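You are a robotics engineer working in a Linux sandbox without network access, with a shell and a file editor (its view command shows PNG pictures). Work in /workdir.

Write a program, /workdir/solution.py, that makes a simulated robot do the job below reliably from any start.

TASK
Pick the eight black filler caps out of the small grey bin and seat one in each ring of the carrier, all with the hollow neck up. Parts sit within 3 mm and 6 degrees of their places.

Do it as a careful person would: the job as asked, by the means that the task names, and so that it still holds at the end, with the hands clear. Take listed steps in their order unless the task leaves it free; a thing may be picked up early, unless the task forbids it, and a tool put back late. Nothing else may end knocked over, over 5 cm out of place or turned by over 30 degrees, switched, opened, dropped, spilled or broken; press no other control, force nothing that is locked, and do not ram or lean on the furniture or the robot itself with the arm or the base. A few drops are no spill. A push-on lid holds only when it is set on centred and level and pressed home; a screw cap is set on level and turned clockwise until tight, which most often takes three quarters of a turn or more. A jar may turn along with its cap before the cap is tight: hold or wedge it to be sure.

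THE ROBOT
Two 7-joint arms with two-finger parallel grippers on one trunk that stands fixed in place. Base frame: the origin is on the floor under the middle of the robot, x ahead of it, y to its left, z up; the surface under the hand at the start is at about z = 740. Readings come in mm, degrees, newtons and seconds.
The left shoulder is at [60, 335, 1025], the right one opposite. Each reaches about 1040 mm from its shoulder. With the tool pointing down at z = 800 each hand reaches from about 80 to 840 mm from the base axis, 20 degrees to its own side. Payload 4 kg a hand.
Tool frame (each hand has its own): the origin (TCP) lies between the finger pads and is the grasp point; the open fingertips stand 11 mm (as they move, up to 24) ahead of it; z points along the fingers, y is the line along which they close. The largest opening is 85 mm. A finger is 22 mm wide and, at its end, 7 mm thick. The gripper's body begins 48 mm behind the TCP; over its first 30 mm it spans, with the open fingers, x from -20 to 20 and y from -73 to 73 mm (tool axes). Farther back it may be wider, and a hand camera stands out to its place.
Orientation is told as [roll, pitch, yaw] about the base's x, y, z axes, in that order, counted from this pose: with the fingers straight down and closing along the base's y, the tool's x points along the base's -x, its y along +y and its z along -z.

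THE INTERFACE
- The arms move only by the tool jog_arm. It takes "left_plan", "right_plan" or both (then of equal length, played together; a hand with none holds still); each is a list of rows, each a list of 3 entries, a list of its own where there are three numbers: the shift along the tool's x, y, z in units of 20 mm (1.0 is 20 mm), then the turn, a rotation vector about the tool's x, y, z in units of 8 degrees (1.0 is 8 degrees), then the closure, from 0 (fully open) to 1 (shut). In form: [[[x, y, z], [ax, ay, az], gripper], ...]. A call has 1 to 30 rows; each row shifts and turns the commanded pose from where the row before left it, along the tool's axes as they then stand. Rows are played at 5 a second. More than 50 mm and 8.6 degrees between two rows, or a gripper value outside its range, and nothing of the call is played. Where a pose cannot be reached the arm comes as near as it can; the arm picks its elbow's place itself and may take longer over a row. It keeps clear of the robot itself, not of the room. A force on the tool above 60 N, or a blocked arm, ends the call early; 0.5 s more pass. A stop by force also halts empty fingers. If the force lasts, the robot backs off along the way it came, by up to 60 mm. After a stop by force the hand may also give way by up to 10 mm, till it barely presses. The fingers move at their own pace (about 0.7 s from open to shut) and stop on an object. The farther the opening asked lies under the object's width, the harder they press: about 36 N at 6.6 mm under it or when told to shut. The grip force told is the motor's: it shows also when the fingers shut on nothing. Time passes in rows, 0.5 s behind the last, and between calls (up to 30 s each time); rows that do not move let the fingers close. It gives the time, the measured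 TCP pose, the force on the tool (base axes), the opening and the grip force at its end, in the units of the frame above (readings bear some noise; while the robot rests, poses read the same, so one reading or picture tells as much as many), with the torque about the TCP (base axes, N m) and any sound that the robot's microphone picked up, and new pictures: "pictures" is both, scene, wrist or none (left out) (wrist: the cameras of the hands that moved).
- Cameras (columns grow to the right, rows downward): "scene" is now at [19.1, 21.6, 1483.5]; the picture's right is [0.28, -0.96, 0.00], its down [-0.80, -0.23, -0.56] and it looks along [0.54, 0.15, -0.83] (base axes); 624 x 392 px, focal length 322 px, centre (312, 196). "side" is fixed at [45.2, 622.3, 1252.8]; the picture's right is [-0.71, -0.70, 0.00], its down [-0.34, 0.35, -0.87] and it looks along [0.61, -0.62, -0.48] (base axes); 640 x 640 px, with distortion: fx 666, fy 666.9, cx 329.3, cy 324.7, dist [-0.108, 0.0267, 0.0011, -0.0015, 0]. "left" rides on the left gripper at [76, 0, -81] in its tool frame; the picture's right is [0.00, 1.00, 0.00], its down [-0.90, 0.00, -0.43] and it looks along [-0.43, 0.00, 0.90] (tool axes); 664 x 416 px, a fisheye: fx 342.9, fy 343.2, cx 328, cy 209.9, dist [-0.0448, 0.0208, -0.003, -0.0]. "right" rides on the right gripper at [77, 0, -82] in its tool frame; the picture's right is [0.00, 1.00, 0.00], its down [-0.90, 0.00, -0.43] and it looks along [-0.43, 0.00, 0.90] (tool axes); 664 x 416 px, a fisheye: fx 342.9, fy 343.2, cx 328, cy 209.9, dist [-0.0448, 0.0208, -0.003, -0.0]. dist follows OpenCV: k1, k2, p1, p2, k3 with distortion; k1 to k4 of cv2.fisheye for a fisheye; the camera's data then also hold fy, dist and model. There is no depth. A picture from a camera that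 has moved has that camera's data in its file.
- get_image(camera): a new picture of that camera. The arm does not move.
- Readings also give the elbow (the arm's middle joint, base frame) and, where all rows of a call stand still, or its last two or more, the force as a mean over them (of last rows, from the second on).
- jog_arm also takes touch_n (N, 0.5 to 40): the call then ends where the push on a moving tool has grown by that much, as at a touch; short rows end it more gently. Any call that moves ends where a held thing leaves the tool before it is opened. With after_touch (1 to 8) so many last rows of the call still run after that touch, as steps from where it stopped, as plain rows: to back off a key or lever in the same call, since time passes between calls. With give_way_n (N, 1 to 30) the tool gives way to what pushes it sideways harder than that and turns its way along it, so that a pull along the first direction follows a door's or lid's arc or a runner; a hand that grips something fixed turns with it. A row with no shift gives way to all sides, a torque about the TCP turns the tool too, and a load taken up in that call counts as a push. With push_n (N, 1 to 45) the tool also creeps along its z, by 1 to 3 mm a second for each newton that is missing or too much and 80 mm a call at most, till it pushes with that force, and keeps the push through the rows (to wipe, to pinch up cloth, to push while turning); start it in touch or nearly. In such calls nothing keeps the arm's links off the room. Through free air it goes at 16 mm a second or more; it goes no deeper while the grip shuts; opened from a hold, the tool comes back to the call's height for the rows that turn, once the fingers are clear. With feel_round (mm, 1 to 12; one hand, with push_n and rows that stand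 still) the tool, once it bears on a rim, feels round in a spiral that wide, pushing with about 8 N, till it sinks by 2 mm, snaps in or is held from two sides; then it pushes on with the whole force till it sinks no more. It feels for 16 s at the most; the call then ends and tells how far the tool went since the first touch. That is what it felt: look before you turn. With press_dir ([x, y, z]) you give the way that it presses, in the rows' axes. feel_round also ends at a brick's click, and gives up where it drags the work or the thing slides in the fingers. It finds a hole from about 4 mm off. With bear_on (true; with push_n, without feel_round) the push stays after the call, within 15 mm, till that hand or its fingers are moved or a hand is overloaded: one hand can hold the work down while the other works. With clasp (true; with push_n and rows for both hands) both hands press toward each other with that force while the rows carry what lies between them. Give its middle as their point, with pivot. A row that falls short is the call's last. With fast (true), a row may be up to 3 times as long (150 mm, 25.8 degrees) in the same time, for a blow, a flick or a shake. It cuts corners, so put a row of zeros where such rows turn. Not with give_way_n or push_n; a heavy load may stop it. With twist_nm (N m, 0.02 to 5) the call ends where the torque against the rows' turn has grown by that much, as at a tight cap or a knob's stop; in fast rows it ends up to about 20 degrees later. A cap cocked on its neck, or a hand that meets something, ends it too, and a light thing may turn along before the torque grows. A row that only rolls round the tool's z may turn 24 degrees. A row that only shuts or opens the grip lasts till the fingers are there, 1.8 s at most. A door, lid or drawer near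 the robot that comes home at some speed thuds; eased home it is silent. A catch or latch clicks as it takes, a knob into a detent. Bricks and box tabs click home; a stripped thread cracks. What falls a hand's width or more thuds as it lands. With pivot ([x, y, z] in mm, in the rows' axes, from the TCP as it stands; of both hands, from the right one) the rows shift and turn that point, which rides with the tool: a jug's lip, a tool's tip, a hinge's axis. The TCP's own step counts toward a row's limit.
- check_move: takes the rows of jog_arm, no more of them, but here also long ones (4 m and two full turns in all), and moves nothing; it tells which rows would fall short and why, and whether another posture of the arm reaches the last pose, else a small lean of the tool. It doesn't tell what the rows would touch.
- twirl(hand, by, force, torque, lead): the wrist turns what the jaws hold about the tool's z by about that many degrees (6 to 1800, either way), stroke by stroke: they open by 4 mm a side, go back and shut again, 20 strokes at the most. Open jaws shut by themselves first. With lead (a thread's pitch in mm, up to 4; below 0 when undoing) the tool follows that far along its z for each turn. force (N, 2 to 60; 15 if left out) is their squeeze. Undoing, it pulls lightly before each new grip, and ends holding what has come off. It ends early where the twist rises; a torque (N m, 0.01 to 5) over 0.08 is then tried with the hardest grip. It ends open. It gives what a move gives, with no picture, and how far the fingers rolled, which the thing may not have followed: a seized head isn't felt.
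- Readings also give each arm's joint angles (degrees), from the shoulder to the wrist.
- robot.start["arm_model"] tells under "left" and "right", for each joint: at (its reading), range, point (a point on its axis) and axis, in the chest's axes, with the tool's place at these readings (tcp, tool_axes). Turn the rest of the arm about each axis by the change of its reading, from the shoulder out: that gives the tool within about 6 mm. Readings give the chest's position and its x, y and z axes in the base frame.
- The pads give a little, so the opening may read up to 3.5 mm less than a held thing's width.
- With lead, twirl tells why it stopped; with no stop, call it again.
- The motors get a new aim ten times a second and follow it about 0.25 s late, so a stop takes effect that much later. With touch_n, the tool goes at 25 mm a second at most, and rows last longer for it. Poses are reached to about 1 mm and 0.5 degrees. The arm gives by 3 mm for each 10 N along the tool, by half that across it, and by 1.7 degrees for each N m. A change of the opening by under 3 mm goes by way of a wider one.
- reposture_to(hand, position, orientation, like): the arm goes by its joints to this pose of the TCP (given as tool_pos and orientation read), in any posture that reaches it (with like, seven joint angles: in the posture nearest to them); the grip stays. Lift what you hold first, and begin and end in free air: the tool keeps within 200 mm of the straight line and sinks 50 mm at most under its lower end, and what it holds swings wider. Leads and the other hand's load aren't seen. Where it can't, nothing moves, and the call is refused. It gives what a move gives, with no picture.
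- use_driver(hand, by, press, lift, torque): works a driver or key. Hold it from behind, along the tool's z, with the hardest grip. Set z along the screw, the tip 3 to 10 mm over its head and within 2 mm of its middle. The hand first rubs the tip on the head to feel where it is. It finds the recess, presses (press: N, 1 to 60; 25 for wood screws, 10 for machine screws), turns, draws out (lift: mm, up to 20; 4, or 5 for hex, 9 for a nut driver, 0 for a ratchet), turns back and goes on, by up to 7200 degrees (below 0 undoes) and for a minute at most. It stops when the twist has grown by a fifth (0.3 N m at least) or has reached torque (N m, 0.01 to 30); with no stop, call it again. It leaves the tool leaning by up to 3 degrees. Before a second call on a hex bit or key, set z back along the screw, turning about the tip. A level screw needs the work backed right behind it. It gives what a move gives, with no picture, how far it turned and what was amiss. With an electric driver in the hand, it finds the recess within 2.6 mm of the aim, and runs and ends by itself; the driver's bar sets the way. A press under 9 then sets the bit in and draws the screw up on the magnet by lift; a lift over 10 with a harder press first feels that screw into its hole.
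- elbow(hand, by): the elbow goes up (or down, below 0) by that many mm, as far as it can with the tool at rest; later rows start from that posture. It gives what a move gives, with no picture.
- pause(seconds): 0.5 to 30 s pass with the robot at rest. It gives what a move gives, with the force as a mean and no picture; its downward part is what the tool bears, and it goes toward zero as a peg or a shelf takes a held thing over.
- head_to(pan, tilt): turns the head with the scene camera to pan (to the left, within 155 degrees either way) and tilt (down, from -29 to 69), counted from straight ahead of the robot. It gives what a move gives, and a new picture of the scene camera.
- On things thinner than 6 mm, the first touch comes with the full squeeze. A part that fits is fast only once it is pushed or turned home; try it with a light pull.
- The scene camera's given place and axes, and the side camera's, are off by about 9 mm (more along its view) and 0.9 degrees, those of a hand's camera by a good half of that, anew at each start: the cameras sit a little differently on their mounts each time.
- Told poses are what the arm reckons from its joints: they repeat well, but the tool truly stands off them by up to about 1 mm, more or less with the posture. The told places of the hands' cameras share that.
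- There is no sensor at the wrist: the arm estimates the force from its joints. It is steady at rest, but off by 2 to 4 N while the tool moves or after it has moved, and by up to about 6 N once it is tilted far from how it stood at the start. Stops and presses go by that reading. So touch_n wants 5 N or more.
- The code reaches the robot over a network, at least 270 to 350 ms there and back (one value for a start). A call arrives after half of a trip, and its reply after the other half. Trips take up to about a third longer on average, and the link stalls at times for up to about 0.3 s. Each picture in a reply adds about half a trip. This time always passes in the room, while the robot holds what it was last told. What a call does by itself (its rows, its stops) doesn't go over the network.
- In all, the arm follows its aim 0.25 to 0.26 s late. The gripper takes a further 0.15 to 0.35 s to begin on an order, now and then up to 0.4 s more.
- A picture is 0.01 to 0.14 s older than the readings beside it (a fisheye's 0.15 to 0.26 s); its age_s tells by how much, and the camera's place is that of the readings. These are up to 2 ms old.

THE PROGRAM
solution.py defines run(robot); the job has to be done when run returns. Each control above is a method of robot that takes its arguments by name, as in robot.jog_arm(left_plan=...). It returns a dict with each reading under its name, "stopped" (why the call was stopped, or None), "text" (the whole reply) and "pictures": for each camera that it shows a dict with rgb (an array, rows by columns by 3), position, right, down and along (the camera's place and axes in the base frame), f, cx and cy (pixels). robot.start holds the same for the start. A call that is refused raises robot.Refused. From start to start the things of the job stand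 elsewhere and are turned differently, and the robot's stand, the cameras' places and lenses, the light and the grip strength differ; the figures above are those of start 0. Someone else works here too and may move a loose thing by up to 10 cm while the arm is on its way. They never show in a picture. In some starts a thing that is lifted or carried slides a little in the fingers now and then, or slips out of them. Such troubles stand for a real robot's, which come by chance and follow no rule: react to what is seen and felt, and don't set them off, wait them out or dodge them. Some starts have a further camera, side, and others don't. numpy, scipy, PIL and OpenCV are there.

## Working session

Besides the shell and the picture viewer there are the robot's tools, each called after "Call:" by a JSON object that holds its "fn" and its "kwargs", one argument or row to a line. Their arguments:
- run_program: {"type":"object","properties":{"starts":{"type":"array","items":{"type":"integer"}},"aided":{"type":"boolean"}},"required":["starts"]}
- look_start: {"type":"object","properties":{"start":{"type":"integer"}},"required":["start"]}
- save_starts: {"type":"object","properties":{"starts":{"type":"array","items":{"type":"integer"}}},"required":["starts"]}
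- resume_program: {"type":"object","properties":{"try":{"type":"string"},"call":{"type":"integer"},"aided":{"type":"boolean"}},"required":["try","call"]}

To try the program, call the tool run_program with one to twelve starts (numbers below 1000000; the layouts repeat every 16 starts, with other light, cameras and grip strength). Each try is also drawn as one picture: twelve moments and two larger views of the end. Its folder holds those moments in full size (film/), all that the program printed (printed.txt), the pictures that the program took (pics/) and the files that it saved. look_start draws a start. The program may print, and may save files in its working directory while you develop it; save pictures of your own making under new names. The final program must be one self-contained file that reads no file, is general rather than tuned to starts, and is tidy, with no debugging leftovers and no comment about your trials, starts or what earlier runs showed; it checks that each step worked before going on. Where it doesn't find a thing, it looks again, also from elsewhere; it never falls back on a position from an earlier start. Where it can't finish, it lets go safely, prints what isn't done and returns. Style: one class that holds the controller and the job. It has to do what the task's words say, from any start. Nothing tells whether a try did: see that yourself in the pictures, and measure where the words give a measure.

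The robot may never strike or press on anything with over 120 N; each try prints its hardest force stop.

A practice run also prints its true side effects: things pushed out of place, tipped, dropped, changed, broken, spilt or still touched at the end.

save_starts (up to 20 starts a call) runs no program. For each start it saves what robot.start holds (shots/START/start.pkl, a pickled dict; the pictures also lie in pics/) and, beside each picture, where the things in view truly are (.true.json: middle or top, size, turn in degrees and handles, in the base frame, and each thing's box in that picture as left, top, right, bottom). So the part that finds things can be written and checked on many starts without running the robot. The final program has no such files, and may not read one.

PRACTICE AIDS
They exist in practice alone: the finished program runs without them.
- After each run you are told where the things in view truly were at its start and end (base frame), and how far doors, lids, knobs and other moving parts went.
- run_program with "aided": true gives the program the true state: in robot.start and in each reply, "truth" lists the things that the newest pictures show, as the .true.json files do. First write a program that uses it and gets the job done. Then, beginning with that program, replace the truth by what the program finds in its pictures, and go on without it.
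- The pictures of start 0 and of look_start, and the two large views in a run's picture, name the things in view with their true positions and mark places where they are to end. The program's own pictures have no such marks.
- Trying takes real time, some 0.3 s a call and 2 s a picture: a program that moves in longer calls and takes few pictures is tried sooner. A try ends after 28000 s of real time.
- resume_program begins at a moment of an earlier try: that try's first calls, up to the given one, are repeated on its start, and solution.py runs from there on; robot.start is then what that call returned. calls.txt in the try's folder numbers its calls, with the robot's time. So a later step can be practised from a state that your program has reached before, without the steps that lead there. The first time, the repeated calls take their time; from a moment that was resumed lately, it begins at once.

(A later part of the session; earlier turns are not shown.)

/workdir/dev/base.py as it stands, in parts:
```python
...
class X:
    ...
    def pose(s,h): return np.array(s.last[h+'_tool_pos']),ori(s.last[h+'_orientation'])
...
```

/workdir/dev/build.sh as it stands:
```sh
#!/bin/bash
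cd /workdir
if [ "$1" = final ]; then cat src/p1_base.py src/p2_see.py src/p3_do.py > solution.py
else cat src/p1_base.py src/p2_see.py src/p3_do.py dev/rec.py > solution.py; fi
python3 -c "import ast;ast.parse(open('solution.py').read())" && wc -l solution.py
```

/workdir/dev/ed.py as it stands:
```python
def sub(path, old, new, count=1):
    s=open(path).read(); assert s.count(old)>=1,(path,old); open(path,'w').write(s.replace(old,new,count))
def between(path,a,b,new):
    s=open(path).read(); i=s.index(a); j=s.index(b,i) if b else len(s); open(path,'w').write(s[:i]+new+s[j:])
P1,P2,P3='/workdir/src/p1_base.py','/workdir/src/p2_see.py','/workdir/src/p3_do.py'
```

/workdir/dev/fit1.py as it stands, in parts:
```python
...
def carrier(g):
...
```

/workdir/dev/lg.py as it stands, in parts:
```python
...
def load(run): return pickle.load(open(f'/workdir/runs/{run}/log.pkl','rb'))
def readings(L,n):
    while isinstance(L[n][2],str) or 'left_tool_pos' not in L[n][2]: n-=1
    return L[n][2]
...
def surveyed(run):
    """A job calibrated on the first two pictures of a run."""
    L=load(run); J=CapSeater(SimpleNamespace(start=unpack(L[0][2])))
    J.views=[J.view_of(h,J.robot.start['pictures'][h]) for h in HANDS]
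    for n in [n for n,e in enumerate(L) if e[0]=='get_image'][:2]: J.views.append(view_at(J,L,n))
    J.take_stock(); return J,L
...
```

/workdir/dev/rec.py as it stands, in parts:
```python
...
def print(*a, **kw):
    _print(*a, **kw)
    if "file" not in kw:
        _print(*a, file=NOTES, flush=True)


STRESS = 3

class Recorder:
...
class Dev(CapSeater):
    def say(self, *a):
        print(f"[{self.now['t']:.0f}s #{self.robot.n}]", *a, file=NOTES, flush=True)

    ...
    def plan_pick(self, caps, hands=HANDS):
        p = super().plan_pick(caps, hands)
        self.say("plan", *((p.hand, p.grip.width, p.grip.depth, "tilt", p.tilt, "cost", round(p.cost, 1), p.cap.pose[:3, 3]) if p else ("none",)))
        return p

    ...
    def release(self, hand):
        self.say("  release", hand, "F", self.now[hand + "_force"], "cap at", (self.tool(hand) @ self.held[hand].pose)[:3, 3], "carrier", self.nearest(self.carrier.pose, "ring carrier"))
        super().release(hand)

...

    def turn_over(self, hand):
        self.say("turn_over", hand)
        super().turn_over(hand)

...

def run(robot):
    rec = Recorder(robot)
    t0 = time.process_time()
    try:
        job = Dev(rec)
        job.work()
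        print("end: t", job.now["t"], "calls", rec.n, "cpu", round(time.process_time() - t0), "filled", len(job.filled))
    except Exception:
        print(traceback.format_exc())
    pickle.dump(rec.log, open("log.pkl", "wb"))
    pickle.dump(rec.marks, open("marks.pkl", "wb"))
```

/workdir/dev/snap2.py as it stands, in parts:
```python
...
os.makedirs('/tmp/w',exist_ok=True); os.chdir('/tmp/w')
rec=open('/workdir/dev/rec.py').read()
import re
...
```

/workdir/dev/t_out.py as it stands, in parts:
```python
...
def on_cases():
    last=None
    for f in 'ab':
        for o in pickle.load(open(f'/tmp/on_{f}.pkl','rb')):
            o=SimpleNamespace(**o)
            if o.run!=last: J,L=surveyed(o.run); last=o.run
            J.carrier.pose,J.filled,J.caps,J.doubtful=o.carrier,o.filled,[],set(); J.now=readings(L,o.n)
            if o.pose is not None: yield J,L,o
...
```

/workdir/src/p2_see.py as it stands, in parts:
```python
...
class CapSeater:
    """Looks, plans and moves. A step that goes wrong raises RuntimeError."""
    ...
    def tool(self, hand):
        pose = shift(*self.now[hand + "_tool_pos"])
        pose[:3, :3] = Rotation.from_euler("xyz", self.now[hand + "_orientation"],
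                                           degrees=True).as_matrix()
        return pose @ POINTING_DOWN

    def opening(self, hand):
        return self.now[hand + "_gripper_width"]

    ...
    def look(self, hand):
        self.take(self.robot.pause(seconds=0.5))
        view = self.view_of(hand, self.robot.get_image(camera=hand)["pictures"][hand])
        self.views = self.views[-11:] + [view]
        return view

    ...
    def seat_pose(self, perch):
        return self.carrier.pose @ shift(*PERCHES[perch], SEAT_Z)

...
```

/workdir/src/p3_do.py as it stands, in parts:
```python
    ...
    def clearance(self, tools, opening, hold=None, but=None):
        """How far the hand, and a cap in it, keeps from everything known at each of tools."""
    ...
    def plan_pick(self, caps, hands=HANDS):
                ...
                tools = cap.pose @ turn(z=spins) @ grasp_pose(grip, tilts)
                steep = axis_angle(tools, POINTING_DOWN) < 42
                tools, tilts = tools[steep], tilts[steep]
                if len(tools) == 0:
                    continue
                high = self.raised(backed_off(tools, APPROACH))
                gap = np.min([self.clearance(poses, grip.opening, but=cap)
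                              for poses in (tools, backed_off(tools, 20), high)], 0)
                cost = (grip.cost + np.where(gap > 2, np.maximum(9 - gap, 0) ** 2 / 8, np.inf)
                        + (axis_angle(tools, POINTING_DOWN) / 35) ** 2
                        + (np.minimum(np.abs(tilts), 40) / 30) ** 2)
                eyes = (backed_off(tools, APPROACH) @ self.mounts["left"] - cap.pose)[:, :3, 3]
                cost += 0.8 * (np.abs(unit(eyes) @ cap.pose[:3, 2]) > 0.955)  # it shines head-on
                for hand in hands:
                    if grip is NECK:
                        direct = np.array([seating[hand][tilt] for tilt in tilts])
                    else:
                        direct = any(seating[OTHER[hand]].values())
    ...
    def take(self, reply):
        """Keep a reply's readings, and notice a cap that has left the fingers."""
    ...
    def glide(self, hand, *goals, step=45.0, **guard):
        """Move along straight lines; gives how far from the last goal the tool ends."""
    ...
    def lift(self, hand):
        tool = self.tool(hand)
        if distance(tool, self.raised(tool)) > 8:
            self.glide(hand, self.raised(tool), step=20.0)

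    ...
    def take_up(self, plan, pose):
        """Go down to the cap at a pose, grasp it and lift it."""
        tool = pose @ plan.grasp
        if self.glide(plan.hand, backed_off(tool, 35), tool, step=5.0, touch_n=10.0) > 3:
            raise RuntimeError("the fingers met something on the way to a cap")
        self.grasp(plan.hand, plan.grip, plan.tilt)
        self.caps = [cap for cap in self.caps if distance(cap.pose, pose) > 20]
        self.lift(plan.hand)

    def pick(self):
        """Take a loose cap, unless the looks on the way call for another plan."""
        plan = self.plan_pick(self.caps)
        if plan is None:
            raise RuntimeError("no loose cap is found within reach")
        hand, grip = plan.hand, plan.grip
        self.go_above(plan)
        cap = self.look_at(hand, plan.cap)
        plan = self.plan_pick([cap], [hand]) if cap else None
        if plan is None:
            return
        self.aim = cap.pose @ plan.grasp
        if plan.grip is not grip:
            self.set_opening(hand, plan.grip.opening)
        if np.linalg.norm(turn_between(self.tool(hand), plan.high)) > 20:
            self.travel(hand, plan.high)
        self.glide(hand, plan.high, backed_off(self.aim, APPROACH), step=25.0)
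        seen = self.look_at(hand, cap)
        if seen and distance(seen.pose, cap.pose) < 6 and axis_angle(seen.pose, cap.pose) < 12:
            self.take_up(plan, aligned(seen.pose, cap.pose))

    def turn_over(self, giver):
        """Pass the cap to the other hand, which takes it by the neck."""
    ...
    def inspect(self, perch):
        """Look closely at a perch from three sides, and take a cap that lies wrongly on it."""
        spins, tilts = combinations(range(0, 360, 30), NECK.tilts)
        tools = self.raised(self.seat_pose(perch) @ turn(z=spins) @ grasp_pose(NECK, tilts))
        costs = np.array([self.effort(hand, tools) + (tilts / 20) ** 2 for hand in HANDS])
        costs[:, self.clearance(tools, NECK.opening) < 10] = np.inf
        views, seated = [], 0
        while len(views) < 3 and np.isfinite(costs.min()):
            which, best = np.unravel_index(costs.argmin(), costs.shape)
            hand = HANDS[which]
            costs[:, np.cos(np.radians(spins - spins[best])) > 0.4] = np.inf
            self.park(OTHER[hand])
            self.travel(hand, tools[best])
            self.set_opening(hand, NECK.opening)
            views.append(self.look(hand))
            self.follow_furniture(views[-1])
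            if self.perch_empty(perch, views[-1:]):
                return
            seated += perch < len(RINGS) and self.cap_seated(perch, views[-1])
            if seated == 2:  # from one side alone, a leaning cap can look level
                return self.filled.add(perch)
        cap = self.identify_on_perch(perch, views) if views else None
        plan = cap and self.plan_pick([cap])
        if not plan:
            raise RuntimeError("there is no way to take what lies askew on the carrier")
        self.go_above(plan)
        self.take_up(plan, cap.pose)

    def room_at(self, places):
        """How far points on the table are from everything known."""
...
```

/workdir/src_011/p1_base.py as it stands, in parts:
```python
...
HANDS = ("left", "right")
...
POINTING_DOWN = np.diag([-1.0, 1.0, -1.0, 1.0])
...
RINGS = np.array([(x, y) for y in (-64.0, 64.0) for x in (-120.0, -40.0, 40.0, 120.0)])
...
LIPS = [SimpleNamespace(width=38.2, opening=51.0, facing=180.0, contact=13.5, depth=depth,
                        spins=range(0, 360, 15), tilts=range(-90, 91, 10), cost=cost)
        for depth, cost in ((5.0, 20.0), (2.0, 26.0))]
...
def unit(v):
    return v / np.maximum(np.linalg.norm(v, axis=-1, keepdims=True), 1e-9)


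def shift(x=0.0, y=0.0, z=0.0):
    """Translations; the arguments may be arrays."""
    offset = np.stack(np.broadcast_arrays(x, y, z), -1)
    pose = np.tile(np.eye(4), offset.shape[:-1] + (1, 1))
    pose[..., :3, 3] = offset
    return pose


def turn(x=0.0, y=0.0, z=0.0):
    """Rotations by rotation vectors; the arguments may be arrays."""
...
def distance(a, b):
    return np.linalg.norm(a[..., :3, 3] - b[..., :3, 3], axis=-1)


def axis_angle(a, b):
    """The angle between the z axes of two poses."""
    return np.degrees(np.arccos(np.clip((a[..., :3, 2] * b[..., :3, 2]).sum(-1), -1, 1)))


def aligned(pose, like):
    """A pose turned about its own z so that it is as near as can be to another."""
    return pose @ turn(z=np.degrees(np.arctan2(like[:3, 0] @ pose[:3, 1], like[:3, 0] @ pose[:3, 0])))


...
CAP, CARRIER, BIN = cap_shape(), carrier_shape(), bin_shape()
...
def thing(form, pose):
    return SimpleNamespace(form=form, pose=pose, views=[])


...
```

```bash
cd /workdir && cat > /tmp/e.py <<'E'
exec(open('/workdir/dev/ed.py').read())
sub(P3,'''                cost = (grip.cost + np.where(gap > 2, np.maximum(9 - gap, 0) ** 2 / 8, np.inf)
''','''                fits = gap > (-0.5 if grip in LIPS else 2)
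                cost = (grip.cost + np.where(fits, np.maximum(9 - gap, 0) ** 2 / 8, np.inf)
''')
sub(P3,'''        """Go down to the cap at a pose, grasp it and lift it."""''','''        """Go down to the cap at a pose and grasp it."""''')
sub(P3,'''        self.caps = [cap for cap in self.caps if distance(cap.pose, pose) > 20]
        self.lift(plan.hand)
''','''        self.caps = [cap for cap in self.caps if distance(cap.pose, pose) > 20]

    def draw_out(self, hand):
        """Lift a cap off the carrier gently. It may hook under a ring, and is then tried aslant."""
        start = self.tool(hand)
        away = -unit((start @ self.held[hand].pose)[:2, 2])
        for along, across in ((0, 0), (16, 0), (10, 14), (10, -14), (-10, 14), (-10, -14)):
            x, y = along * away + across * away[::-1] * (-1, 1)
            if self.glide(hand, shift(x, y, 32) @ start, step=3.0, touch_n=6.0) < 4:
                return self.lift(hand)
            self.glide(hand, start, step=3.0)
        self.release(hand)
        raise RuntimeError("a cap is caught in a ring")
''')
sub(P3,'''            self.take_up(plan, aligned(seen.pose, cap.pose))
''','''            self.take_up(plan, aligned(seen.pose, cap.pose))
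            self.lift(hand)
''')
sub(P3,'''        self.take_up(plan, cap.pose)
''','''        self.take_up(plan, cap.pose)
        self.draw_out(plan.hand)
''')
sub('/workdir/dev/rec.py','STRESS = 3','STRESS = 0')
sub('/workdir/dev/rec.py','''    def turn_over(self, hand):''','''    def draw_out(self, hand):
        self.say("draw_out", hand)
        super().draw_out(hand)
        self.say("  out; F", self.now[hand + "_force"])
        if ONCE:
            self.look(hand)
            raise SystemError("stop here")

    def turn_over(self, hand):''')
sub('/workdir/dev/rec.py','STRESS = 0','STRESS = 0\nONCE = True')
E
python3 /tmp/e.py; dev/build.sh; cat > dev/t_x.py <<'E'
exec(open('/workdir/dev/t_out.py').read().split("if __name__")[0])
for J,L,o in on_cases():
    c=thing(CAP,o.pose); p=J.plan_pick([c])
    print(o.run[9:],o.n,o.truth['tilt'],o.plan[:30],'->',p and (p.hand,p.grip.depth,int(p.tilt),round(float(p.cost),1),J.clearance((c.pose@p.grasp)[None],51),round(float(axis_angle(c.pose@p.grasp,POINTING_DOWN)))))
E
python3 dev/t_x.py; grep -n "INSPECT\|DROP\|survey" runs/014_start154/notes.txt runs/014_start123/notes.txt runs/014_start149/notes.txt | cut -c1-110 | awk 'NR<60'; sed -n 1,3p runs/014_start154/calls.txt | cut -c1-200
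```

```text
1702 solution.py
116 41 127 left 38.2 2.0 tilt -50 cost 34 -> ('left', 5.0, -50, 33.6, array([0.1]), 2)
116 137 121 none -> ('left', 5.0, -60, 31.8, array([1.1]), 13)
120 41 111 left 38.2 5.0 tilt 40 cost 28. -> ('left', 5.0, 70, 24.4, array([5.2]), 1)
120 104 134 left 38.2 2.0 tilt -50 cost 34 -> ('left', 5.0, -50, 33.5, array([0.1]), 4)
120 195 118 left 38.2 2.0 tilt -50 cost 31 -> ('left', 5.0, -60, 24.5, array([5.1]), 7)
123 63 141 left 38.2 2.0 tilt 40 cost 32. -> ('left', 5.0, 40, 30.7, array([1.3]), 2)
123 87 139 right 38.2 2.0 tilt -30 cost 4 -> ('right', 5.0, -30, 30.4, array([0.9]), 11)
136 74 133 left 38.2 2.0 tilt -60 cost 33 -> ('left', 5.0, -30, 29.8, array([1.3]), 21)
136 184 147 left 38.2 6.5 tilt 20 cost 2.6 -> ('left', 6.5, -20, 2.5, array([5.5]), 20)
144 64 120 left 38.2 5.0 tilt 60 cost 22. -> ('left', 5.0, 60, 22.6, array([8.1]), 2)
144 162 138 none -> ('left', 2.0, -50, 34.0, array([2.3]), 9)
149 40 127 none -> ('left', 5.0, -30, 33.5, array([-0.4]), 26)
149 131 92 left 38.2 2.0 tilt 80 cost 37. -> ('left', 5.0, 80, 29.0, array([2.1]), 5)
149 205 132 none -> ('right', 5.0, -20, 33.2, array([-0.4]), 30)
154 41 105 left 38.2 5.0 tilt 70 cost 23. -> ('left', 5.0, 70, 24.6, array([4.7]), 6)
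154 251 140 left 38.2 2.0 tilt 40 cost 33. -> ('left', 5.0, 40, 35.1, array([-0.3]), 1)
43 91 110 left 38.2 5.0 tilt 60 cost 23. -> ('left', 5.0, 60, 24.5, array([4.8]), 11)
43 141 139 right 38.2 2.0 tilt -30 cost 4 -> ('right', 5.0, -20, 31.8, array([-0.]), 20)
runs/014_start154/notes.txt:1:[22s #6] survey: filled [] doubtful [] table 738.6 carrier [549.8 261.1 738.7] b
runs/014_start154/notes.txt:8:[59s #21] DROP at [689.3 244.7 870.1] 38.2
runs/014_start154/notes.txt:10:[71s #28] survey: filled [] doubtful [0, 6, 7, 10] table 739.2 carrier [549.5 2
runs/014_start154/notes.txt:11:[71s #28] INSPECT 0
runs/014_start154/notes.txt:22:[146s #54] INSPECT 10
runs/014_start154/notes.txt:23:[153s #58] INSPECT 6
runs/014_start154/notes.txt:24:[158s #62] INSPECT 7
runs/014_start154/notes.txt:71:[382s #170] DROP at [ 544.2 -239.5  860.9] 53.8
runs/014_start154/notes.txt:73:[400s #177] survey: filled [0, 1, 2, 3] doubtful [] table 738.9 carrier [549.6 
runs/014_start154/notes.txt:94:[524s #227] DROP at [620.1 149.7 855.6] 38.2
runs/014_start154/notes.txt:96:[537s #234] survey: filled [0, 1, 2, 3, 6] doubtful [4, 7, 10] table 738.9 carr
runs/014_start154/notes.txt:97:[537s #234] INSPECT 10
runs/014_start154/notes.txt:98:[552s #239] INSPECT 4
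runs/014_start123/notes.txt:1:[23s #6] survey: filled [] doubtful [] table 739.5 carrier [563.4 234.8 739.8] b
runs/014_start123/notes.txt:18:[105s #42] DROP at [605.5 192.8 883.1] 38.2
runs/014_start123/notes.txt:20:[123s #50] survey: filled [0] doubtful [1, 6] table 739.9 carrier [562.9 235.3 
runs/014_start123/notes.txt:21:[123s #50] INSPECT 1
runs/014_start123/notes.txt:30:[191s #74] survey: filled [0] doubtful [1, 4, 5, 6] table 739.7 carrier [562.8 
runs/014_start123/notes.txt:31:[191s #74] INSPECT 1
runs/014_start123/notes.txt:53:[291s #111] survey: filled [] doubtful [] table 745.0 carrier [ 440.4 -132.7  7
runs/014_start123/notes.txt:82:[344s #134] DROP at [576.8 -95.1 881.6] 38.2
runs/014_start123/notes.txt:90:[359s #142] survey: filled [] doubtful [] table 739.6 carrier [ 435.8 -127.   7
runs/014_start123/notes.txt:138:[443s #180] DROP at [ 442.9 -261.2  883.8] 38.2
runs/014_start123/notes.txt:144:[458s #186] survey: filled [3] doubtful [0, 1, 4, 5, 6, 7, 8, 9, 10] table 739
runs/014_start123/notes.txt:145:[458s #186] INSPECT 0
runs/014_start123/notes.txt:151:[470s #191] INSPECT 1
runs/014_start123/notes.txt:155:[475s #195] INSPECT 4
runs/014_start123/notes.txt:159:[480s #199] INSPECT 5
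runs/014_start123/notes.txt:163:[485s #203] INSPECT 6
runs/014_start123/notes.txt:167:[489s #207] INSPECT 7
runs/014_start123/notes.txt:171:[494s #211] INSPECT 8
runs/014_start123/notes.txt:175:[500s #215] INSPECT 9
runs/014_start123/notes.txt:179:[505s #219] INSPECT 10
runs/014_start123/notes.txt:338:[799s #353] survey: filled [0, 1, 2, 3, 6, 7] doubtful [] table 739.6 carrier 
runs/014_start123/notes.txt:345:[808s #359] survey: filled [0, 1, 2, 3, 6, 7] doubtful [] table 739.2 carrier 
runs/014_start123/notes.txt:352:[816s #365] survey: filled [0, 1, 2, 3, 6, 7] doubtful [] table 739.4 carrier 
runs/014_start123/notes.txt:359:[824s #371] survey: filled [0, 1, 2, 3, 6, 7] doubtful [] table 739.6 carrier 
runs/014_start123/notes.txt:366:[833s #377] survey: filled [0, 1, 2, 3, 6, 7] doubtful [] table 739.6 carrier 
runs/014_start123/notes.txt:373:[841s #383] survey: filled [0, 1, 2, 3, 6, 7] doubtful [] table 739.5 carrier 
runs/014_start123/notes.txt:380:[849s #389] survey: filled [0, 1, 2, 3, 6, 7] doubtful [] table 739.3 carrier 
runs/014_start149/notes.txt:1:[22s #6] survey: filled [] doubtful [] table 738.9 carrier [604.4 271.6 739. ] b
runs/014_start149/notes.txt:8:[64s #21] DROP at [687.8 359.9 883.7] 38.2
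runs/014_start149/notes.txt:10:[74s #27] survey: filled [] doubtful [3, 5] table 740.0 carrier [604.2 271.6 74
runs/014_start149/notes.txt:11:[74s #27] INSPECT 3
runs/014_start149/notes.txt:18:[130s #46] survey: filled [] doubtful [3, 6] table 739.5 carrier [604.3 271.8 7
runs/014_start149/notes.txt:19:[130s #46] INSPECT 3
runs/014_start149/notes.txt:30:[202s #73] INSPECT 6
runs/014_start149/notes.txt:39:[247s #95] survey: filled [] doubtful [] table 739.5 carrier [604.1 271.6 739.5
runs/014_start149/notes.txt:46:[283s #110] DROP at [638.8 145.  877.4] 38.2
runs/014_start149/notes.txt:48:[301s #118] survey: filled [] doubtful [0, 6] table 739.4 carrier [604.2 271.6 
runs/014_start149/notes.txt:49:[301s #118] INSPECT 0
runs/014_start149/notes.txt:59:[376s #144] INSPECT 6
runs/014_start149/notes.txt:77:[460s #184] DROP at [669.6 177.2 879.7] 38.2
runs/014_start149/notes.txt:79:[480s #192] survey: filled [3] doubtful [0, 6] table 739.7 carrier [604.5 271.5
runs/014_start149/notes.txt:80:[480s #192] INSPECT 0
runs/014_start149/notes.txt:87:[534s #211] survey: filled [3] doubtful [0, 6] table 739.8 carrier [604.3 271.5
runs/014_start149/notes.txt:88:[534s #211] INSPECT 0
runs/014_start149/notes.txt:95:[588s #230] survey: filled [3] doubtful [0, 6] table 739.8 carrier [604.2 271.3
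runs/014_start149/notes.txt:96:[588s #230] INSPECT 0
1 9.4 s reposture_to
2 10.7 s pause
3 11.1 s get_image
```

Call:
{"fn": "resume_program", "kwargs": {
  "try": "014_start154",
  "call": 234,
  "aided": true
}}

```text
start 154: the program ran to its end; ended at 538 s after 0 calls; force stops 0; side effects: none; picture: runs/015_start154/film.png
truly, at the start (base frame, mm): ring carrier middle [551.0, 261.0, 772.0], turned -28.0 degrees; black filler cap middle [538.0, -22.0, 762.0], turned -70.0 degrees; black filler cap middle [407.0, -36.0, 757.0], turned 163.0 degrees; black filler cap middle [534.0, -199.0, 762.0], turned 160.0 degrees; black filler cap middle [621.0, -59.0, 762.0], turned 70.0 degrees; black filler cap middle [629.0, -157.0, 762.0], turned -140.0 degrees; black filler cap middle [710.0, -21.0, 762.0], turned -20.0 degrees; black filler cap middle [706.0, -108.0, 762.0], turned 115.0 degrees; black filler cap middle [619.0, -295.0, 757.0], turned 94.0 degrees; small parts bin middle [622.0, -110.0, 770.0], turned -90.0 degrees
truly, at the end (base frame, mm): ring carrier middle [551.0, 261.0, 772.0], turned -28.0 degrees; black filler cap middle [686.0, 260.0, 803.0], turned -28.0 degrees; black filler cap middle [624.0, 142.0, 797.0], turned 79.0 degrees; black filler cap middle [546.0, 336.0, 803.0], turned -57.0 degrees; black filler cap middle [340.0, 62.0, 763.0], turned -109.0 degrees; black filler cap middle [475.0, 374.0, 803.0], turned -134.0 degrees; black filler cap middle [710.0, -21.0, 762.0], turned -20.0 degrees; black filler cap middle [616.0, 298.0, 803.0], turned 105.0 degrees; black filler cap middle [486.0, 224.0, 803.0], turned -58.0 degrees; small parts bin middle [622.0, -110.0, 770.0], turned -90.0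 degrees; leaflet middle [886.0, 118.0, 873.0], turned -90.0 degrees
Traceback (most recent call last):
  File "solution.py", line 1696, in run
    job = Dev(rec)
  File "solution.py", line 694, in __init__
    hand: np.linalg.inv(self.tool(hand)) @ camera_pose(robot.start["pictures"][hand])
                                                       ~~~~~~~~~~~~~~~~~~~~~~~^^^^^^
KeyError: 'left'
```

Call:
{"fn": "resume_program", "kwargs": {
  "try": "014_start123",
  "call": 74,
  "aided": true
}}

```text
start 123: the program ran to its end; ended at 191 s after 0 calls; force stops 0; side effects: none; picture: runs/016_start123/film.png
truly, at the start (base frame, mm): ring carrier middle [563.0, 235.0, 772.0], turned 64.0 degrees; black filler cap middle [538.0, -72.0, 762.0], turned -70.0 degrees; black filler cap middle [543.0, -164.0, 762.0], turned 25.0 degrees; black filler cap middle [534.0, -250.0, 762.0], turned 160.0 degrees; black filler cap middle [621.0, -110.0, 762.0], turned 70.0 degrees; black filler cap middle [628.0, -208.0, 762.0], turned -140.0 degrees; black filler cap middle [710.0, -71.0, 762.0], turned -20.0 degrees; black filler cap middle [706.0, -158.0, 762.0], turned 115.0 degrees; black filler cap middle [878.0, -227.0, 757.0], turned -69.0 degrees; small parts bin middle [622.0, -160.0, 770.0], turned -90.0 degrees
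truly, at the end (base frame, mm): ring carrier middle [562.0, 236.0, 772.0], turned 65.0 degrees; black filler cap middle [538.0, -72.0, 762.0], turned -70.0 degrees; black filler cap middle [543.0, -164.0, 762.0], turned 25.0 degrees; black filler cap middle [534.0, -250.0, 762.0], turned 160.0 degrees; black filler cap middle [569.0, 100.0, 803.0], turned 59.0 degrees; black filler cap middle [607.0, 170.0, 797.0], turned -31.0 degrees; black filler cap middle [710.0, -71.0, 762.0], turned -20.0 degrees; black filler cap middle [706.0, -158.0, 762.0], turned 115.0 degrees; black filler cap middle [878.0, -227.0, 757.0], turned -69.0 degrees; small parts bin middle [622.0, -160.0, 770.0], turned -90.0 degrees; leaflet middle [898.0, 53.0, 873.0], turned -91.0 degrees
Traceback (most recent call last):
  File "solution.py", line 1696, in run
    job = Dev(rec)
  File "solution.py", line 694, in __init__
    hand: np.linalg.inv(self.tool(hand)) @ camera_pose(robot.start["pictures"][hand])
                                                       ~~~~~~~~~~~~~~~~~~~~~~~^^^^^^
KeyError: 'left'
```

Call:
{"fn": "resume_program", "kwargs": {
  "try": "014_start149",
  "call": 211,
  "aided": true
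}}

```text
start 149: the program ran to its end; ended at 535 s after 0 calls; force stops 0; side effects: none; picture: runs/017_start149/film.png
truly, at the start (base frame, mm): ring carrier middle [604.0, 271.0, 772.0], turned 83.0 degrees; black filler cap middle [538.0, -72.0, 762.0], turned -70.0 degrees; black filler cap middle [394.0, -197.0, 757.0], turned 0.0 degrees; black filler cap middle [534.0, -250.0, 762.0], turned 160.0 degrees; black filler cap middle [621.0, -109.0, 762.0], turned 70.0 degrees; black filler cap middle [629.0, -207.0, 762.0], turned -140.0 degrees; black filler cap middle [854.0, -268.0, 757.0], turned -94.0 degrees; black filler cap middle [706.0, -158.0, 762.0], turned 115.0 degrees; black filler cap middle [598.0, -357.0, 757.0], turned -46.0 degrees; small parts bin middle [622.0, -160.0, 770.0], turned -90.0 degrees; leaflet middle [897.0, 61.0, 873.0], turned -90.0 degrees
truly, at the end (base frame, mm): ring carrier middle [604.0, 271.0, 772.0], turned 83.0 degrees; black filler cap middle [538.0, -72.0, 762.0], turned -70.0 degrees; black filler cap middle [394.0, -197.0, 757.0], turned 0.0 degrees; black filler cap middle [660.0, 145.0, 798.0], turned -61.0 degrees; black filler cap middle [682.0, 382.0, 803.0], turned 84.0 degrees; black filler cap middle [629.0, -207.0, 762.0], turned -140.0 degrees; black filler cap middle [854.0, -268.0, 757.0], turned -94.0 degrees; black filler cap middle [366.0, -64.0, 763.0], turned -163.0 degrees; black filler cap middle [598.0, -357.0, 757.0], turned -46.0 degrees; small parts bin middle [622.0, -160.0, 770.0], turned -90.0 degrees; leaflet middle [897.0, 61.0, 873.0], turned -90.0 degrees
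Traceback (most recent call last):
  File "solution.py", line 1696, in run
    job = Dev(rec)
  File "solution.py", line 694, in __init__
    hand: np.linalg.inv(self.tool(hand)) @ camera_pose(robot.start["pictures"][hand])
                                                       ~~~~~~~~~~~~~~~~~~~~~~~^^^^^^
KeyError: 'left'
```

```bash
cd /workdir && cat > /tmp/e.py <<'E'
exec(open('/workdir/dev/ed.py').read())
sub('/workdir/dev/rec.py','''def run(robot):
    rec = Recorder(robot)''','''def run(robot):
    if not all(hand in (robot.start.get("pictures") or {}) for hand in HANDS):
        row = [[[0, 0, 0], [0, 0, 0], 0.0]] * 6
        reply = robot.jog_arm(left_plan=row, right_plan=row, pictures="none")
        shots = {hand: robot.get_image(camera=hand) for hand in HANDS}
        robot.start.update(reply, pictures={hand: shots[hand]["pictures"][hand] for hand in HANDS},
                           truth=shots["left"].get("truth"))
    rec = Recorder(robot)''')
E
python3 /tmp/e.py; dev/build.sh
```

```text
1708 solution.py
```

Call:
{"fn": "resume_program", "kwargs": {
  "try": "014_start154",
  "call": 234,
  "aided": true
}}

```text
start 154: the program ran to its end; ended at 1077 s after 174 calls; force stops 0; side effects: rc cap2 is still touched; picture: runs/018_start154/film.png
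truly, at the start (base frame, mm): ring carrier middle [551.0, 261.0, 772.0], turned -28.0 degrees; black filler cap middle [538.0, -22.0, 762.0], turned -70.0 degrees; black filler cap middle [407.0, -36.0, 757.0], turned 163.0 degrees; black filler cap middle [534.0, -199.0, 762.0], turned 160.0 degrees; black filler cap middle [621.0, -59.0, 762.0], turned 70.0 degrees; black filler cap middle [629.0, -157.0, 762.0], turned -140.0 degrees; black filler cap middle [710.0, -21.0, 762.0], turned -20.0 degrees; black filler cap middle [706.0, -108.0, 762.0], turned 115.0 degrees; black filler cap middle [619.0, -295.0, 757.0], turned 94.0 degrees; small parts bin middle [622.0, -110.0, 770.0], turned -90.0 degrees
truly, at the end (base frame, mm): ring carrier middle [550.0, 260.0, 772.0], turned -28.0 degrees; black filler cap middle [686.0, 260.0, 803.0], turned -28.0 degrees; black filler cap middle [635.0, 156.0, 856.0], turned 63.0 degrees; black filler cap middle [545.0, 335.0, 803.0], turned -57.0 degrees; black filler cap middle [340.0, 62.0, 763.0], turned -109.0 degrees; black filler cap middle [475.0, 374.0, 803.0], turned -135.0 degrees; black filler cap middle [710.0, -21.0, 762.0], turned -20.0 degrees; black filler cap middle [616.0, 298.0, 803.0], turned 105.0 degrees; black filler cap middle [485.0, 224.0, 803.0], turned -58.0 degrees; leaflet middle [886.0, 118.0, 873.0], turned -90.0 degrees; small parts bin middle [622.0, -110.0, 770.0], turned -90.0 degrees
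Looking again: the fingers met something on the way to a cap.
Looking again: a cap is caught in a ring.
Traceback (most recent call last):
  File "solution.py", line 1703, in run
    job.work()
    ~~~~~~~~^^
  File "solution.py", line 1520, in work
    self.step()
    ~~~~~~~~~^^
  File "solution.py", line 1501, in step
    self.inspect(self.doubtful.pop())
    ~~~~~~~~~~~~^^^^^^^^^^^^^^^^^^^^^
  File "solution.py", line 1664, in inspect
    return super().inspect(ring)
           ~~~~~~~~~~~~~~~^^^^^^
  File "solution.py", line 1449, in inspect
    self.draw_out(plan.hand)
    ~~~~~~~~~~~~~^^^^^^^^^^^
  File "solution.py", line 1677, in draw_out
    raise SystemError("stop here")
SystemError: stop here
```

Call:
{"fn": "resume_program", "kwargs": {
  "try": "014_start123",
  "call": 74,
  "aided": true
}}

```text
start 123: the program ran to its end; ended at 1477 s after 477 calls; force stops 0; side effects: none; picture: runs/019_start123/film.png
truly, at the start (base frame, mm): ring carrier middle [563.0, 235.0, 772.0], turned 64.0 degrees; black filler cap middle [538.0, -72.0, 762.0], turned -70.0 degrees; black filler cap middle [543.0, -164.0, 762.0], turned 25.0 degrees; black filler cap middle [534.0, -250.0, 762.0], turned 160.0 degrees; black filler cap middle [621.0, -110.0, 762.0], turned 70.0 degrees; black filler cap middle [628.0, -208.0, 762.0], turned -140.0 degrees; black filler cap middle [710.0, -71.0, 762.0], turned -20.0 degrees; black filler cap middle [706.0, -158.0, 762.0], turned 115.0 degrees; black filler cap middle [878.0, -227.0, 757.0], turned -69.0 degrees; small parts bin middle [622.0, -160.0, 770.0], turned -90.0 degrees
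truly, at the end (base frame, mm): ring carrier middle [562.0, 235.0, 772.0], turned 64.0 degrees; black filler cap middle [538.0, -72.0, 762.0], turned -70.0 degrees; black filler cap middle [543.0, -164.0, 762.0], turned 25.0 degrees; black filler cap middle [534.0, -250.0, 762.0], turned 160.0 degrees; black filler cap middle [567.0, 99.0, 803.0], turned 57.0 degrees; black filler cap middle [606.0, 168.0, 797.0], turned -30.0 degrees; black filler cap middle [710.0, -71.0, 762.0], turned -20.0 degrees; black filler cap middle [706.0, -158.0, 762.0], turned 115.0 degrees; black filler cap middle [878.0, -227.0, 757.0], turned -69.0 degrees; small parts bin middle [622.0, -160.0, 770.0], turned -90.0 degrees
Looking again: a cap is caught in a ring.
Looking again: a cap is caught in a ring.
Looking again: a cap is caught in a ring.
Looking again: a cap is caught in a ring.
Looking again: a cap is caught in a ring.
Looking again: a cap is caught in a ring.
Looking again: the fingers met something on the way to a cap.
Looking again: a cap is caught in a ring.
Looking again: the fingers met something on the way to a cap.
Looking again: the fingers met something on the way to a cap.
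Looking again: the fingers met something on the way to a cap.
Looking again: the fingers met something on the way to a cap.
Looking again: the right hand did not get hold of the cap.
Not done: 7 rings are not seen to hold a cap.
end: t 1476.8 calls 474 cpu 242 filled 1
```

Call:
{"fn": "resume_program", "kwargs": {
  "try": "014_start149",
  "call": 211,
  "aided": true
}}

```text
start 149: the program ran to its end; ended at 874 s after 85 calls; force stops 0; side effects: rc cap3 is still touched; picture: runs/020_start149/film.png
truly, at the start (base frame, mm): ring carrier middle [604.0, 271.0, 772.0], turned 83.0 degrees; black filler cap middle [538.0, -72.0, 762.0], turned -70.0 degrees; black filler cap middle [394.0, -197.0, 757.0], turned 0.0 degrees; black filler cap middle [534.0, -250.0, 762.0], turned 160.0 degrees; black filler cap middle [621.0, -109.0, 762.0], turned 70.0 degrees; black filler cap middle [629.0, -207.0, 762.0], turned -140.0 degrees; black filler cap middle [854.0, -268.0, 757.0], turned -94.0 degrees; black filler cap middle [706.0, -158.0, 762.0], turned 115.0 degrees; black filler cap middle [598.0, -357.0, 757.0], turned -46.0 degrees; small parts bin middle [622.0, -160.0, 770.0], turned -90.0 degrees; leaflet middle [897.0, 61.0, 873.0], turned -90.0 degrees
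truly, at the end (base frame, mm): ring carrier middle [604.0, 271.0, 772.0], turned 83.0 degrees; black filler cap middle [538.0, -72.0, 762.0], turned -70.0 degrees; black filler cap middle [394.0, -197.0, 757.0], turned 0.0 degrees; black filler cap middle [660.0, 146.0, 857.0], turned -43.0 degrees; black filler cap middle [682.0, 382.0, 803.0], turned 84.0 degrees; black filler cap middle [629.0, -207.0, 762.0], turned -140.0 degrees; black filler cap middle [854.0, -268.0, 757.0], turned -94.0 degrees; black filler cap middle [366.0, -64.0, 763.0], turned -163.0 degrees; black filler cap middle [598.0, -357.0, 757.0], turned -46.0 degrees; leaflet middle [897.0, 61.0, 873.0], turned -90.0 degrees; small parts bin middle [622.0, -160.0, 770.0], turned -90.0 degrees
Looking again: the right hand did not get hold of the cap.
Traceback (most recent call last):
  File "solution.py", line 1703, in run
    job.work()
    ~~~~~~~~^^
  File "solution.py", line 1520, in work
    self.step()
    ~~~~~~~~~^^
  File "solution.py", line 1501, in step
    self.inspect(self.doubtful.pop())
    ~~~~~~~~~~~~^^^^^^^^^^^^^^^^^^^^^
  File "solution.py", line 1664, in inspect
    return super().inspect(ring)
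           ~~~~~~~~~~~~~~~^^^^^^
  File "solution.py", line 1449, in inspect
    self.draw_out(plan.hand)
    ~~~~~~~~~~~~~^^^^^^^^^^^
  File "solution.py", line 1677, in draw_out
    raise SystemError("stop here")
SystemError: stop here
```

```bash
cd /workdir; for r in $(ls runs | grep '^0\(18\|19\|20\)'); do echo == $r; cut -c1-150 runs/$r/notes.txt | tail -25; done
```

```text
== 018_start154
   #160 jog_arm stopped in row 4 (left hand): the force on the tool changed by as much as was asked; the c
   #162 jog_arm stopped in row 4 (left hand): the force on the tool changed by as much as was asked; the c
   #164 jog_arm stopped in row 3 (left hand): the force on the tool changed by as much as was asked; the c
   #166 jog_arm stopped in row 4 (left hand): the force on the tool changed by as much as was asked; the c
[1075s #169]   out; F [-0.2, 1.6, -2.4]
Traceback (most recent call last):
  File "solution.py", line 1703, in run
    job.work()
    ~~~~~~~~^^
  File "solution.py", line 1520, in work
    self.step()
    ~~~~~~~~~^^
  File "solution.py", line 1501, in step
    self.inspect(self.doubtful.pop())
    ~~~~~~~~~~~~^^^^^^^^^^^^^^^^^^^^^
  File "solution.py", line 1664, in inspect
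    return super().inspect(ring)
           ~~~~~~~~~~~~~~~^^^^^^
  File "solution.py", line 1449, in inspect
    self.draw_out(plan.hand)
    ~~~~~~~~~~~~~^^^^^^^^^^^
  File "solution.py", line 1677, in draw_out
    raise SystemError("stop here")
SystemError: stop here

== 019_start123
[1271s #403]   RING 1 amiss err [-4.8  4.   5.7] tilt 180/140
[1280s #407]   RING 1 amiss err [-4.3  3.1  5.7] tilt 180/140
[1293s #411]   RING 1 amiss err [-3.7  4.1  5.7] tilt 180/140
[1293s #411]   on_ring err [-0.3  1.5 -0.5] tilt 140/140
[1293s #411] plan right 38.2 5.0 tilt -30 cost 36.2 [606.7 167.5 796.5]
Looking again: the fingers met something on the way to a cap.
[1336s #425] survey: filled [0] doubtful [1, 6] table 739.7 carrier [562.1 234.2 739.7] bin [ 622.8 -160.5  739.7] caps [(534, -250, 761, 18), (707, -
[1336s #425] INSPECT 1
[1346s #430]   RING 1 amiss err [-4.7  4.5  5.7] tilt 180/140
[1355s #434]   RING 1 amiss err [-4.3  3.2  5.7] tilt 180/140
[1368s #438]   RING 1 amiss err [-3.8  4.4  5.7] tilt 180/140
[1368s #438]   on_ring err [-0.4  1.8  0.1] tilt 142/140
[1368s #438] plan right 38.2 5.0 tilt -30 cost 39.6 [606.6 167.8 797.1]
Looking again: the fingers met something on the way to a cap.
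[1409s #452] survey: filled [0] doubtful [1, 6] table 739.8 carrier [562.1 234.1 739.8] bin [ 622.8 -160.2  739.8] caps [(534, -250, 761, 18), (707, -
[1409s #452] INSPECT 1
[1419s #457]   RING 1 amiss err [-4.7  3.5  5.9] tilt 180/140
[1427s #461]   RING 1 amiss err [-4.4  2.3  6. ] tilt 180/140
[1440s #465]   RING 1 amiss err [-3.7  3.5  5.9] tilt 180/140
[1440s #465]   on_ring err [-0.3  0.3 -0.3] tilt 142/140
[1440s #465] plan right 38.2 2.0 tilt -20 cost 50.3 [606.7 167.3 796.7]
[1470s #471]   grasp right 50.9 F [0.8, 0.3, 0.6]
Looking again: the right hand did not get hold of the cap.
Not done: 7 rings are not seen to hold a cap.
end: t 1476.8 calls 474 cpu 242 filled 1
== 020_start149
[851s #74]   on_ring err [-1.1  1.8 -2.5] tilt 125/126
[851s #74] plan left 38.2 2.0 tilt 60 cost 41.7 [659.9 147.8 796.5]
[868s #78]   grasp left 38.3 F [0.9, -1.8, 3.6]
[868s #78] draw_out left
[872s #80]   out; F [0.2, 0.5, -1.1]
Traceback (most recent call last):
  File "solution.py", line 1703, in run
    job.work()
    ~~~~~~~~^^
  File "solution.py", line 1520, in work
    self.step()
    ~~~~~~~~~^^
  File "solution.py", line 1501, in step
    self.inspect(self.doubtful.pop())
    ~~~~~~~~~~~~^^^^^^^^^^^^^^^^^^^^^
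  File "solution.py", line 1664, in inspect
    return super().inspect(ring)
           ~~~~~~~~~~~~~~~^^^^^^
  File "solution.py", line 1449, in inspect
    self.draw_out(plan.hand)
    ~~~~~~~~~~~~~^^^^^^^^^^^
  File "solution.py", line 1677, in draw_out
    raise SystemError("stop here")
SystemError: stop here
```

```bash
cd /workdir && cat > dev/t_x.py <<'E'
exec(open('/workdir/dev/lg.py').read())
import re
for run in sys.argv[1:]:
    J,L=surveyed(run); notes=open(f'runs/{run}/notes.txt').read()
    for k,m in enumerate(re.finditer(r'#(\d+)\] draw_out (\w+)',notes)):
        if k>2: break
        n,h=int(m[1]),m[2]; r0=readings(L,n); p0=np.array(r0[h+'_tool_pos']); R=J.carrier.pose[:3,:3]
        ring=int(re.findall(r'INSPECT (\d+)',notes[:m.start()])[-1]); s=J.seat_pose(ring); sg=np.array([1,np.sign(RINGS[ring,1]),1]); loc=lambda p:(np.array(p)@R)*sg
        J.now=r0; T=J.tool(h)
        print(run,n,'ring',ring,re.findall(r'plan (.*)',notes[:m.start()])[-1][:34],'w',r0[h+'_gripper_width'],'tcp',loc(p0-s[:3,3]),'z',loc(T[:3,2]),'y',loc(T[:3,1]),'F0',loc(r0[h+'_force']))
        for i in range(n+1,n+13):
            name,kw,r=L[i]
            if name!='jog_arm' or kw.get(h+'_plan',[[0,0,0]])[0][2]<1: break
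            if 'touch_n' in kw:
                d=T[:3,:3]@np.sum([x[0] for x in kw[h+'_plan']],0)*20
                print('   asked',loc(d),'got',loc(r[h+'_tool_pos']-p0),'F',loc(r[h+'_force']),'w',r[h+'_gripper_width'])
    if '123' in run: print(L[n+1][2]['text'][:400])
E
python3 dev/t_x.py 018_start154 019_start123
```

```text
018_start154 112 ring 4 left 38.2 5.0 tilt 30 cost 32.0 [6 w 36.7 tcp [-13.3   4.1  27.9] z [ 0.2  0.  -1. ] y [-0.5  0.9 -0.1] F0 [0.2 0.7 6.4]
   asked [ 0.1 -0.  32. ] got [ 0.5 -0.7  1. ] F [-0.8 -1.3 -0.4] w 36.7
   asked [14.6  6.6 30.9] got [3.7 0.9 3.6] F [-1.1 -1.1 -2.2] w 36.7
   asked [ 4.1 16.9 31.7] got [1.8 1.4 2.7] F [ 2.3 -2.  -1.9] w 36.7
   asked [14.7 -8.9 31.7] got [ 0.6 -0.1  1.2] F [ 3.5  0.4 -2.8] w 36.7
   asked [-14.3   9.5  31.6] got [-0.8 -0.9  0.9] F [ 3.4 -1.3 -1.7] w 36.7
   asked [ -3.2 -16.   31.2] got [ 0.3 -0.4  2.1] F [ 1.7 -2.  -2.9] w 36.7
018_start154 157 ring 4 left 38.2 5.0 tilt 30 cost 29.9 [6 w 38.0 tcp [-14.8   4.4  27.6] z [ 0.2  0.  -1. ] y [-0.3  1.  -0.1] F0 [-2.7  1.   5.3]
   asked [ 0.1 -0.  32. ] got [ 1.5 -0.8  2.9] F [-1.8  0.6 -1.7] w 38.0
   asked [15.6  4.7 31.1] got [ 2.4 -0.2  2.7] F [-0.6 -0.6 -1.6] w 37.6
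   asked [ 6.7 16.7 31.4] got [2.3 0.9 2.9] F [ 2.7 -1.5 -3.4] w 37.6
   asked [ 12.9 -11.1  31.2] got [-0.2 -0.8  1.9] F [ 3.2 -0.2 -3.5] w 37.6
   asked [-12.6  11.9  31. ] got [-1.4  0.6  2.4] F [-0.6 -0.9 -0.3] w 37.3
   asked [ -5.  -16.1  30.2] got [ -5.  -16.2  29.3] F [ 0.7 -1.1 -2.1] w 37.3
019_start123 65 ring 1 left 38.2 5.0 tilt -40 cost 31.4 [ w 36.5 tcp [-9.7  3.4 26. ] z [ 0.1 -0.  -1. ] y [-0.3  0.9 -0. ] F0 [-0.4  0.4  5.2]
   asked [ 0.1 -0.1 32. ] got [-0.4 -0.8  2.6] F [-1.   1.  -1.4] w 36.5
   asked [15.4  4.5 31.2] got [-0.2  0.7  2. ] F [-3.3  1.1 -0.3] w 36.5
   asked [ 14.6 -10.5  30.4] got [-0.4 -0.8  2.7] F [-1.9  1.  -1.8] w 36.5
   asked [ 5.4 16.5 31.8] got [-0.1  2.2  3. ] F [-1.2  2.7 -2.3] w 36.5
   asked [ -5.3 -16.3  30.6] got [ 0.2 -0.9  2.5] F [-1.1  1.6 -2.2] w 36.5
   asked [-13.6  10.3  31.1] got [-0.4  0.4  2.9] F [ 0.9  1.3 -2.1] w 36.5
019_start123 102 ring 1 left 38.2 5.0 tilt 40 cost 29.5 [6 w 39.2 tcp [-8.   2.  25.5] z [ 0.   0.1 -1. ] y [ 0.1 -1.  -0.1] F0 [-1.2  0.5  0.2]
   asked [ 0.1 -0.1 32. ] got [-0.1 -0.5  2.4] F [-1.4  1.9 -1.6] w 39.2
   asked [15.9  2.6 30.6] got [1.  0.5 2.3] F [-2.   2.  -1.7] w 39.2
   asked [ 12.2 -11.9  31. ] got [ 0.6 -0.7  2. ] F [-1.4  2.  -0.2] w 38.4
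   asked [ 7.5 15.7 30.7] got [1.2 1.5 3.1] F [-1.6  0.9 -0.7] w 38.4
   asked [ -8.3 -15.6  30. ] got [-0.1 -1.1  1.9] F [0.7 1.8 1.8] w 38.1
   asked [-12.4  12.7  30.7] got [-1.1  1.2  4.6] F [ 1.3  0.3 -1.5] w 38.1
019_start123 141 ring 1 right 38.2 5.0 tilt -30 cost 27.1  w 37.6 tcp [-15.7   3.4  28.5] z [ 0.3  0.  -1. ] y [-0.4  0.9 -0.1] F0 [-5.6 -0.3  9.7]
   asked [ 0.1 -0.1 32. ] got [-1.1 -1.3  4.4] F [-2.7  0.4  1. ] w 36.0
   asked [16.4  6.  28.4] got [ 0.5 -0.   4.5] F [-0.9 -0.   1.3] w 36.0
   asked [13.8 -9.7 28.9] got [ 0.9 -0.3  4.5] F [-2.5  0.6  1.2] w 36.0
   asked [ 5.5 16.6 29.2] got [1.1 0.8 5.1] F [-2.5  0.1  3.8] w 36.0
   asked [ -5.4 -16.6  28.5] got [-2.1 -2.7  5.4] F [-1.5 -0.3  5.4] w 36.0
   asked [-12.9  11.2  28.4] got [-1.2 -0.9  4.1] F [-0.4 -1.5  2.6] w 36.0
t: 638.9
left_tool_pos: [330.1, 530.4, 920.7]
left_orientation: [0.1, 0.1, -180.0]
left_force: [1.3, 0.4, 0.9]
left_moment: [-0.29, 0.24, -0.14]
left_gripper_width: 50.9
left_finger_force: 0.0
left_joint angles: [-35.7, 13.3, 1.4, 117.2, -0.6, 49.5, 37.5]
left_elbow: [135.8, 391.0, 1434.2]
right_tool_pos: [598.5, 156.8, 835.2]
right_orientation: [-7.0, 14.0, -142.0]
right_force: [-0.8, -2.6, 1.0]
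```

```bash
cd /workdir && sed -n '100,110p;172,184p' runs/019_start123/calls.txt | tr '\n' ';'; wc -l runs/019_start123/calls.txt; python3 - <<'E'
exec(open('/workdir/dev/lg.py').read())
L=load('019_start123')
for n in (101,102,103): print(n,L[n][0],L[n][2]['t'],L[n][2]['right_gripper_width'],L[n][2]['left_gripper_width'])
E
```

```text
100 298.1 s reposture_to;101 299.4 s pause;102 299.7 s get_image;103 329.2 s reposture_to;104 330.5 s pause;105 330.9 s get_image;106 337.3 s reposture_to;107 343.3 s reposture_to;108 344.7 s pause;109 345.0 s get_image;110 375.2 s reposture_to;172 524.2 s reposture_to;173 525.4 s jog_arm;174 526.7 s pause;175 527.0 s get_image;176 538.6 s reposture_to;177 539.7 s jog_arm;178 543.1 s jog_arm;179 545.0 s jog_arm;180 546.5 s jog_arm;181 547.5 s jog_arm;182 549.1 s jog_arm;183 550.9 s jog_arm;184 552.4 s jog_arm;551 runs/019_start123/calls.txt
101 jog_arm 543.1 51.2 51.2
102 jog_arm 545.0 51.2 39.2
103 jog_arm 546.5 51.2 39.2
```

```bash
cd /workdir && cat src/p1_base.py src/p2_see.py src/p3_do.py > solution.py && cat >> solution.py <<'E'

def run(robot):
    np.set_printoptions(precision=1, suppress=True)
    J = CapSeater.__new__(CapSeater)
    J.robot, J.now, J.held, J.closure = robot, robot.start, {}, {"left": 1.0, "right": 1.0}
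    h = min(HANDS, key=lambda h: J.tool(h)[2, 3])
    J.take(robot.pause(seconds=0.5)); start = J.tool(h)
    def truth():
        T = robot.get_image(camera=h)["truth"]
        car = [t for t in T if "carrier" in t["name"]][0]
        cap = min([t for t in T if "cap" in t["name"]], key=lambda t: np.linalg.norm(t["centre"] - J.tool(h)[:3, 3]))
        return car["centre"], car["yaw"], cap["centre"], cap["tilt"], cap["yaw"]
    t = truth(); print(h, start[:3, 3], J.now[h + "_force"], t)
    away = unit(np.array(t[2][:2]) - start[:2, 3] - 22 * start[:2, 2])
    R = turn(z=t[1])[:3, :3]; loc = lambda p: np.array(p) @ R * (1, -1, 1)
    for el, az in ((90, 0), (40, 0), (25, 0), (40, 45), (40, -45), (40, 90), (40, -90), (15, 45), (15, -45), (55, 0)):
        d = (turn(z=az) @ shift(*away * np.cos(np.radians(el)), np.sin(np.radians(el))))[:3, 3]
        out = []
        for length in (6, 13):
            J.glide(h, shift(*length * d) @ start, step=2.0); J.take(robot.pause(seconds=0.5))
            out += [loc(J.now[h + "_force"]), J.opening(h)]
        t = truth()
        print(el, az, loc(d), *out, t)
        J.glide(h, start, step=2.0)
E
```

```text
(no output)
```

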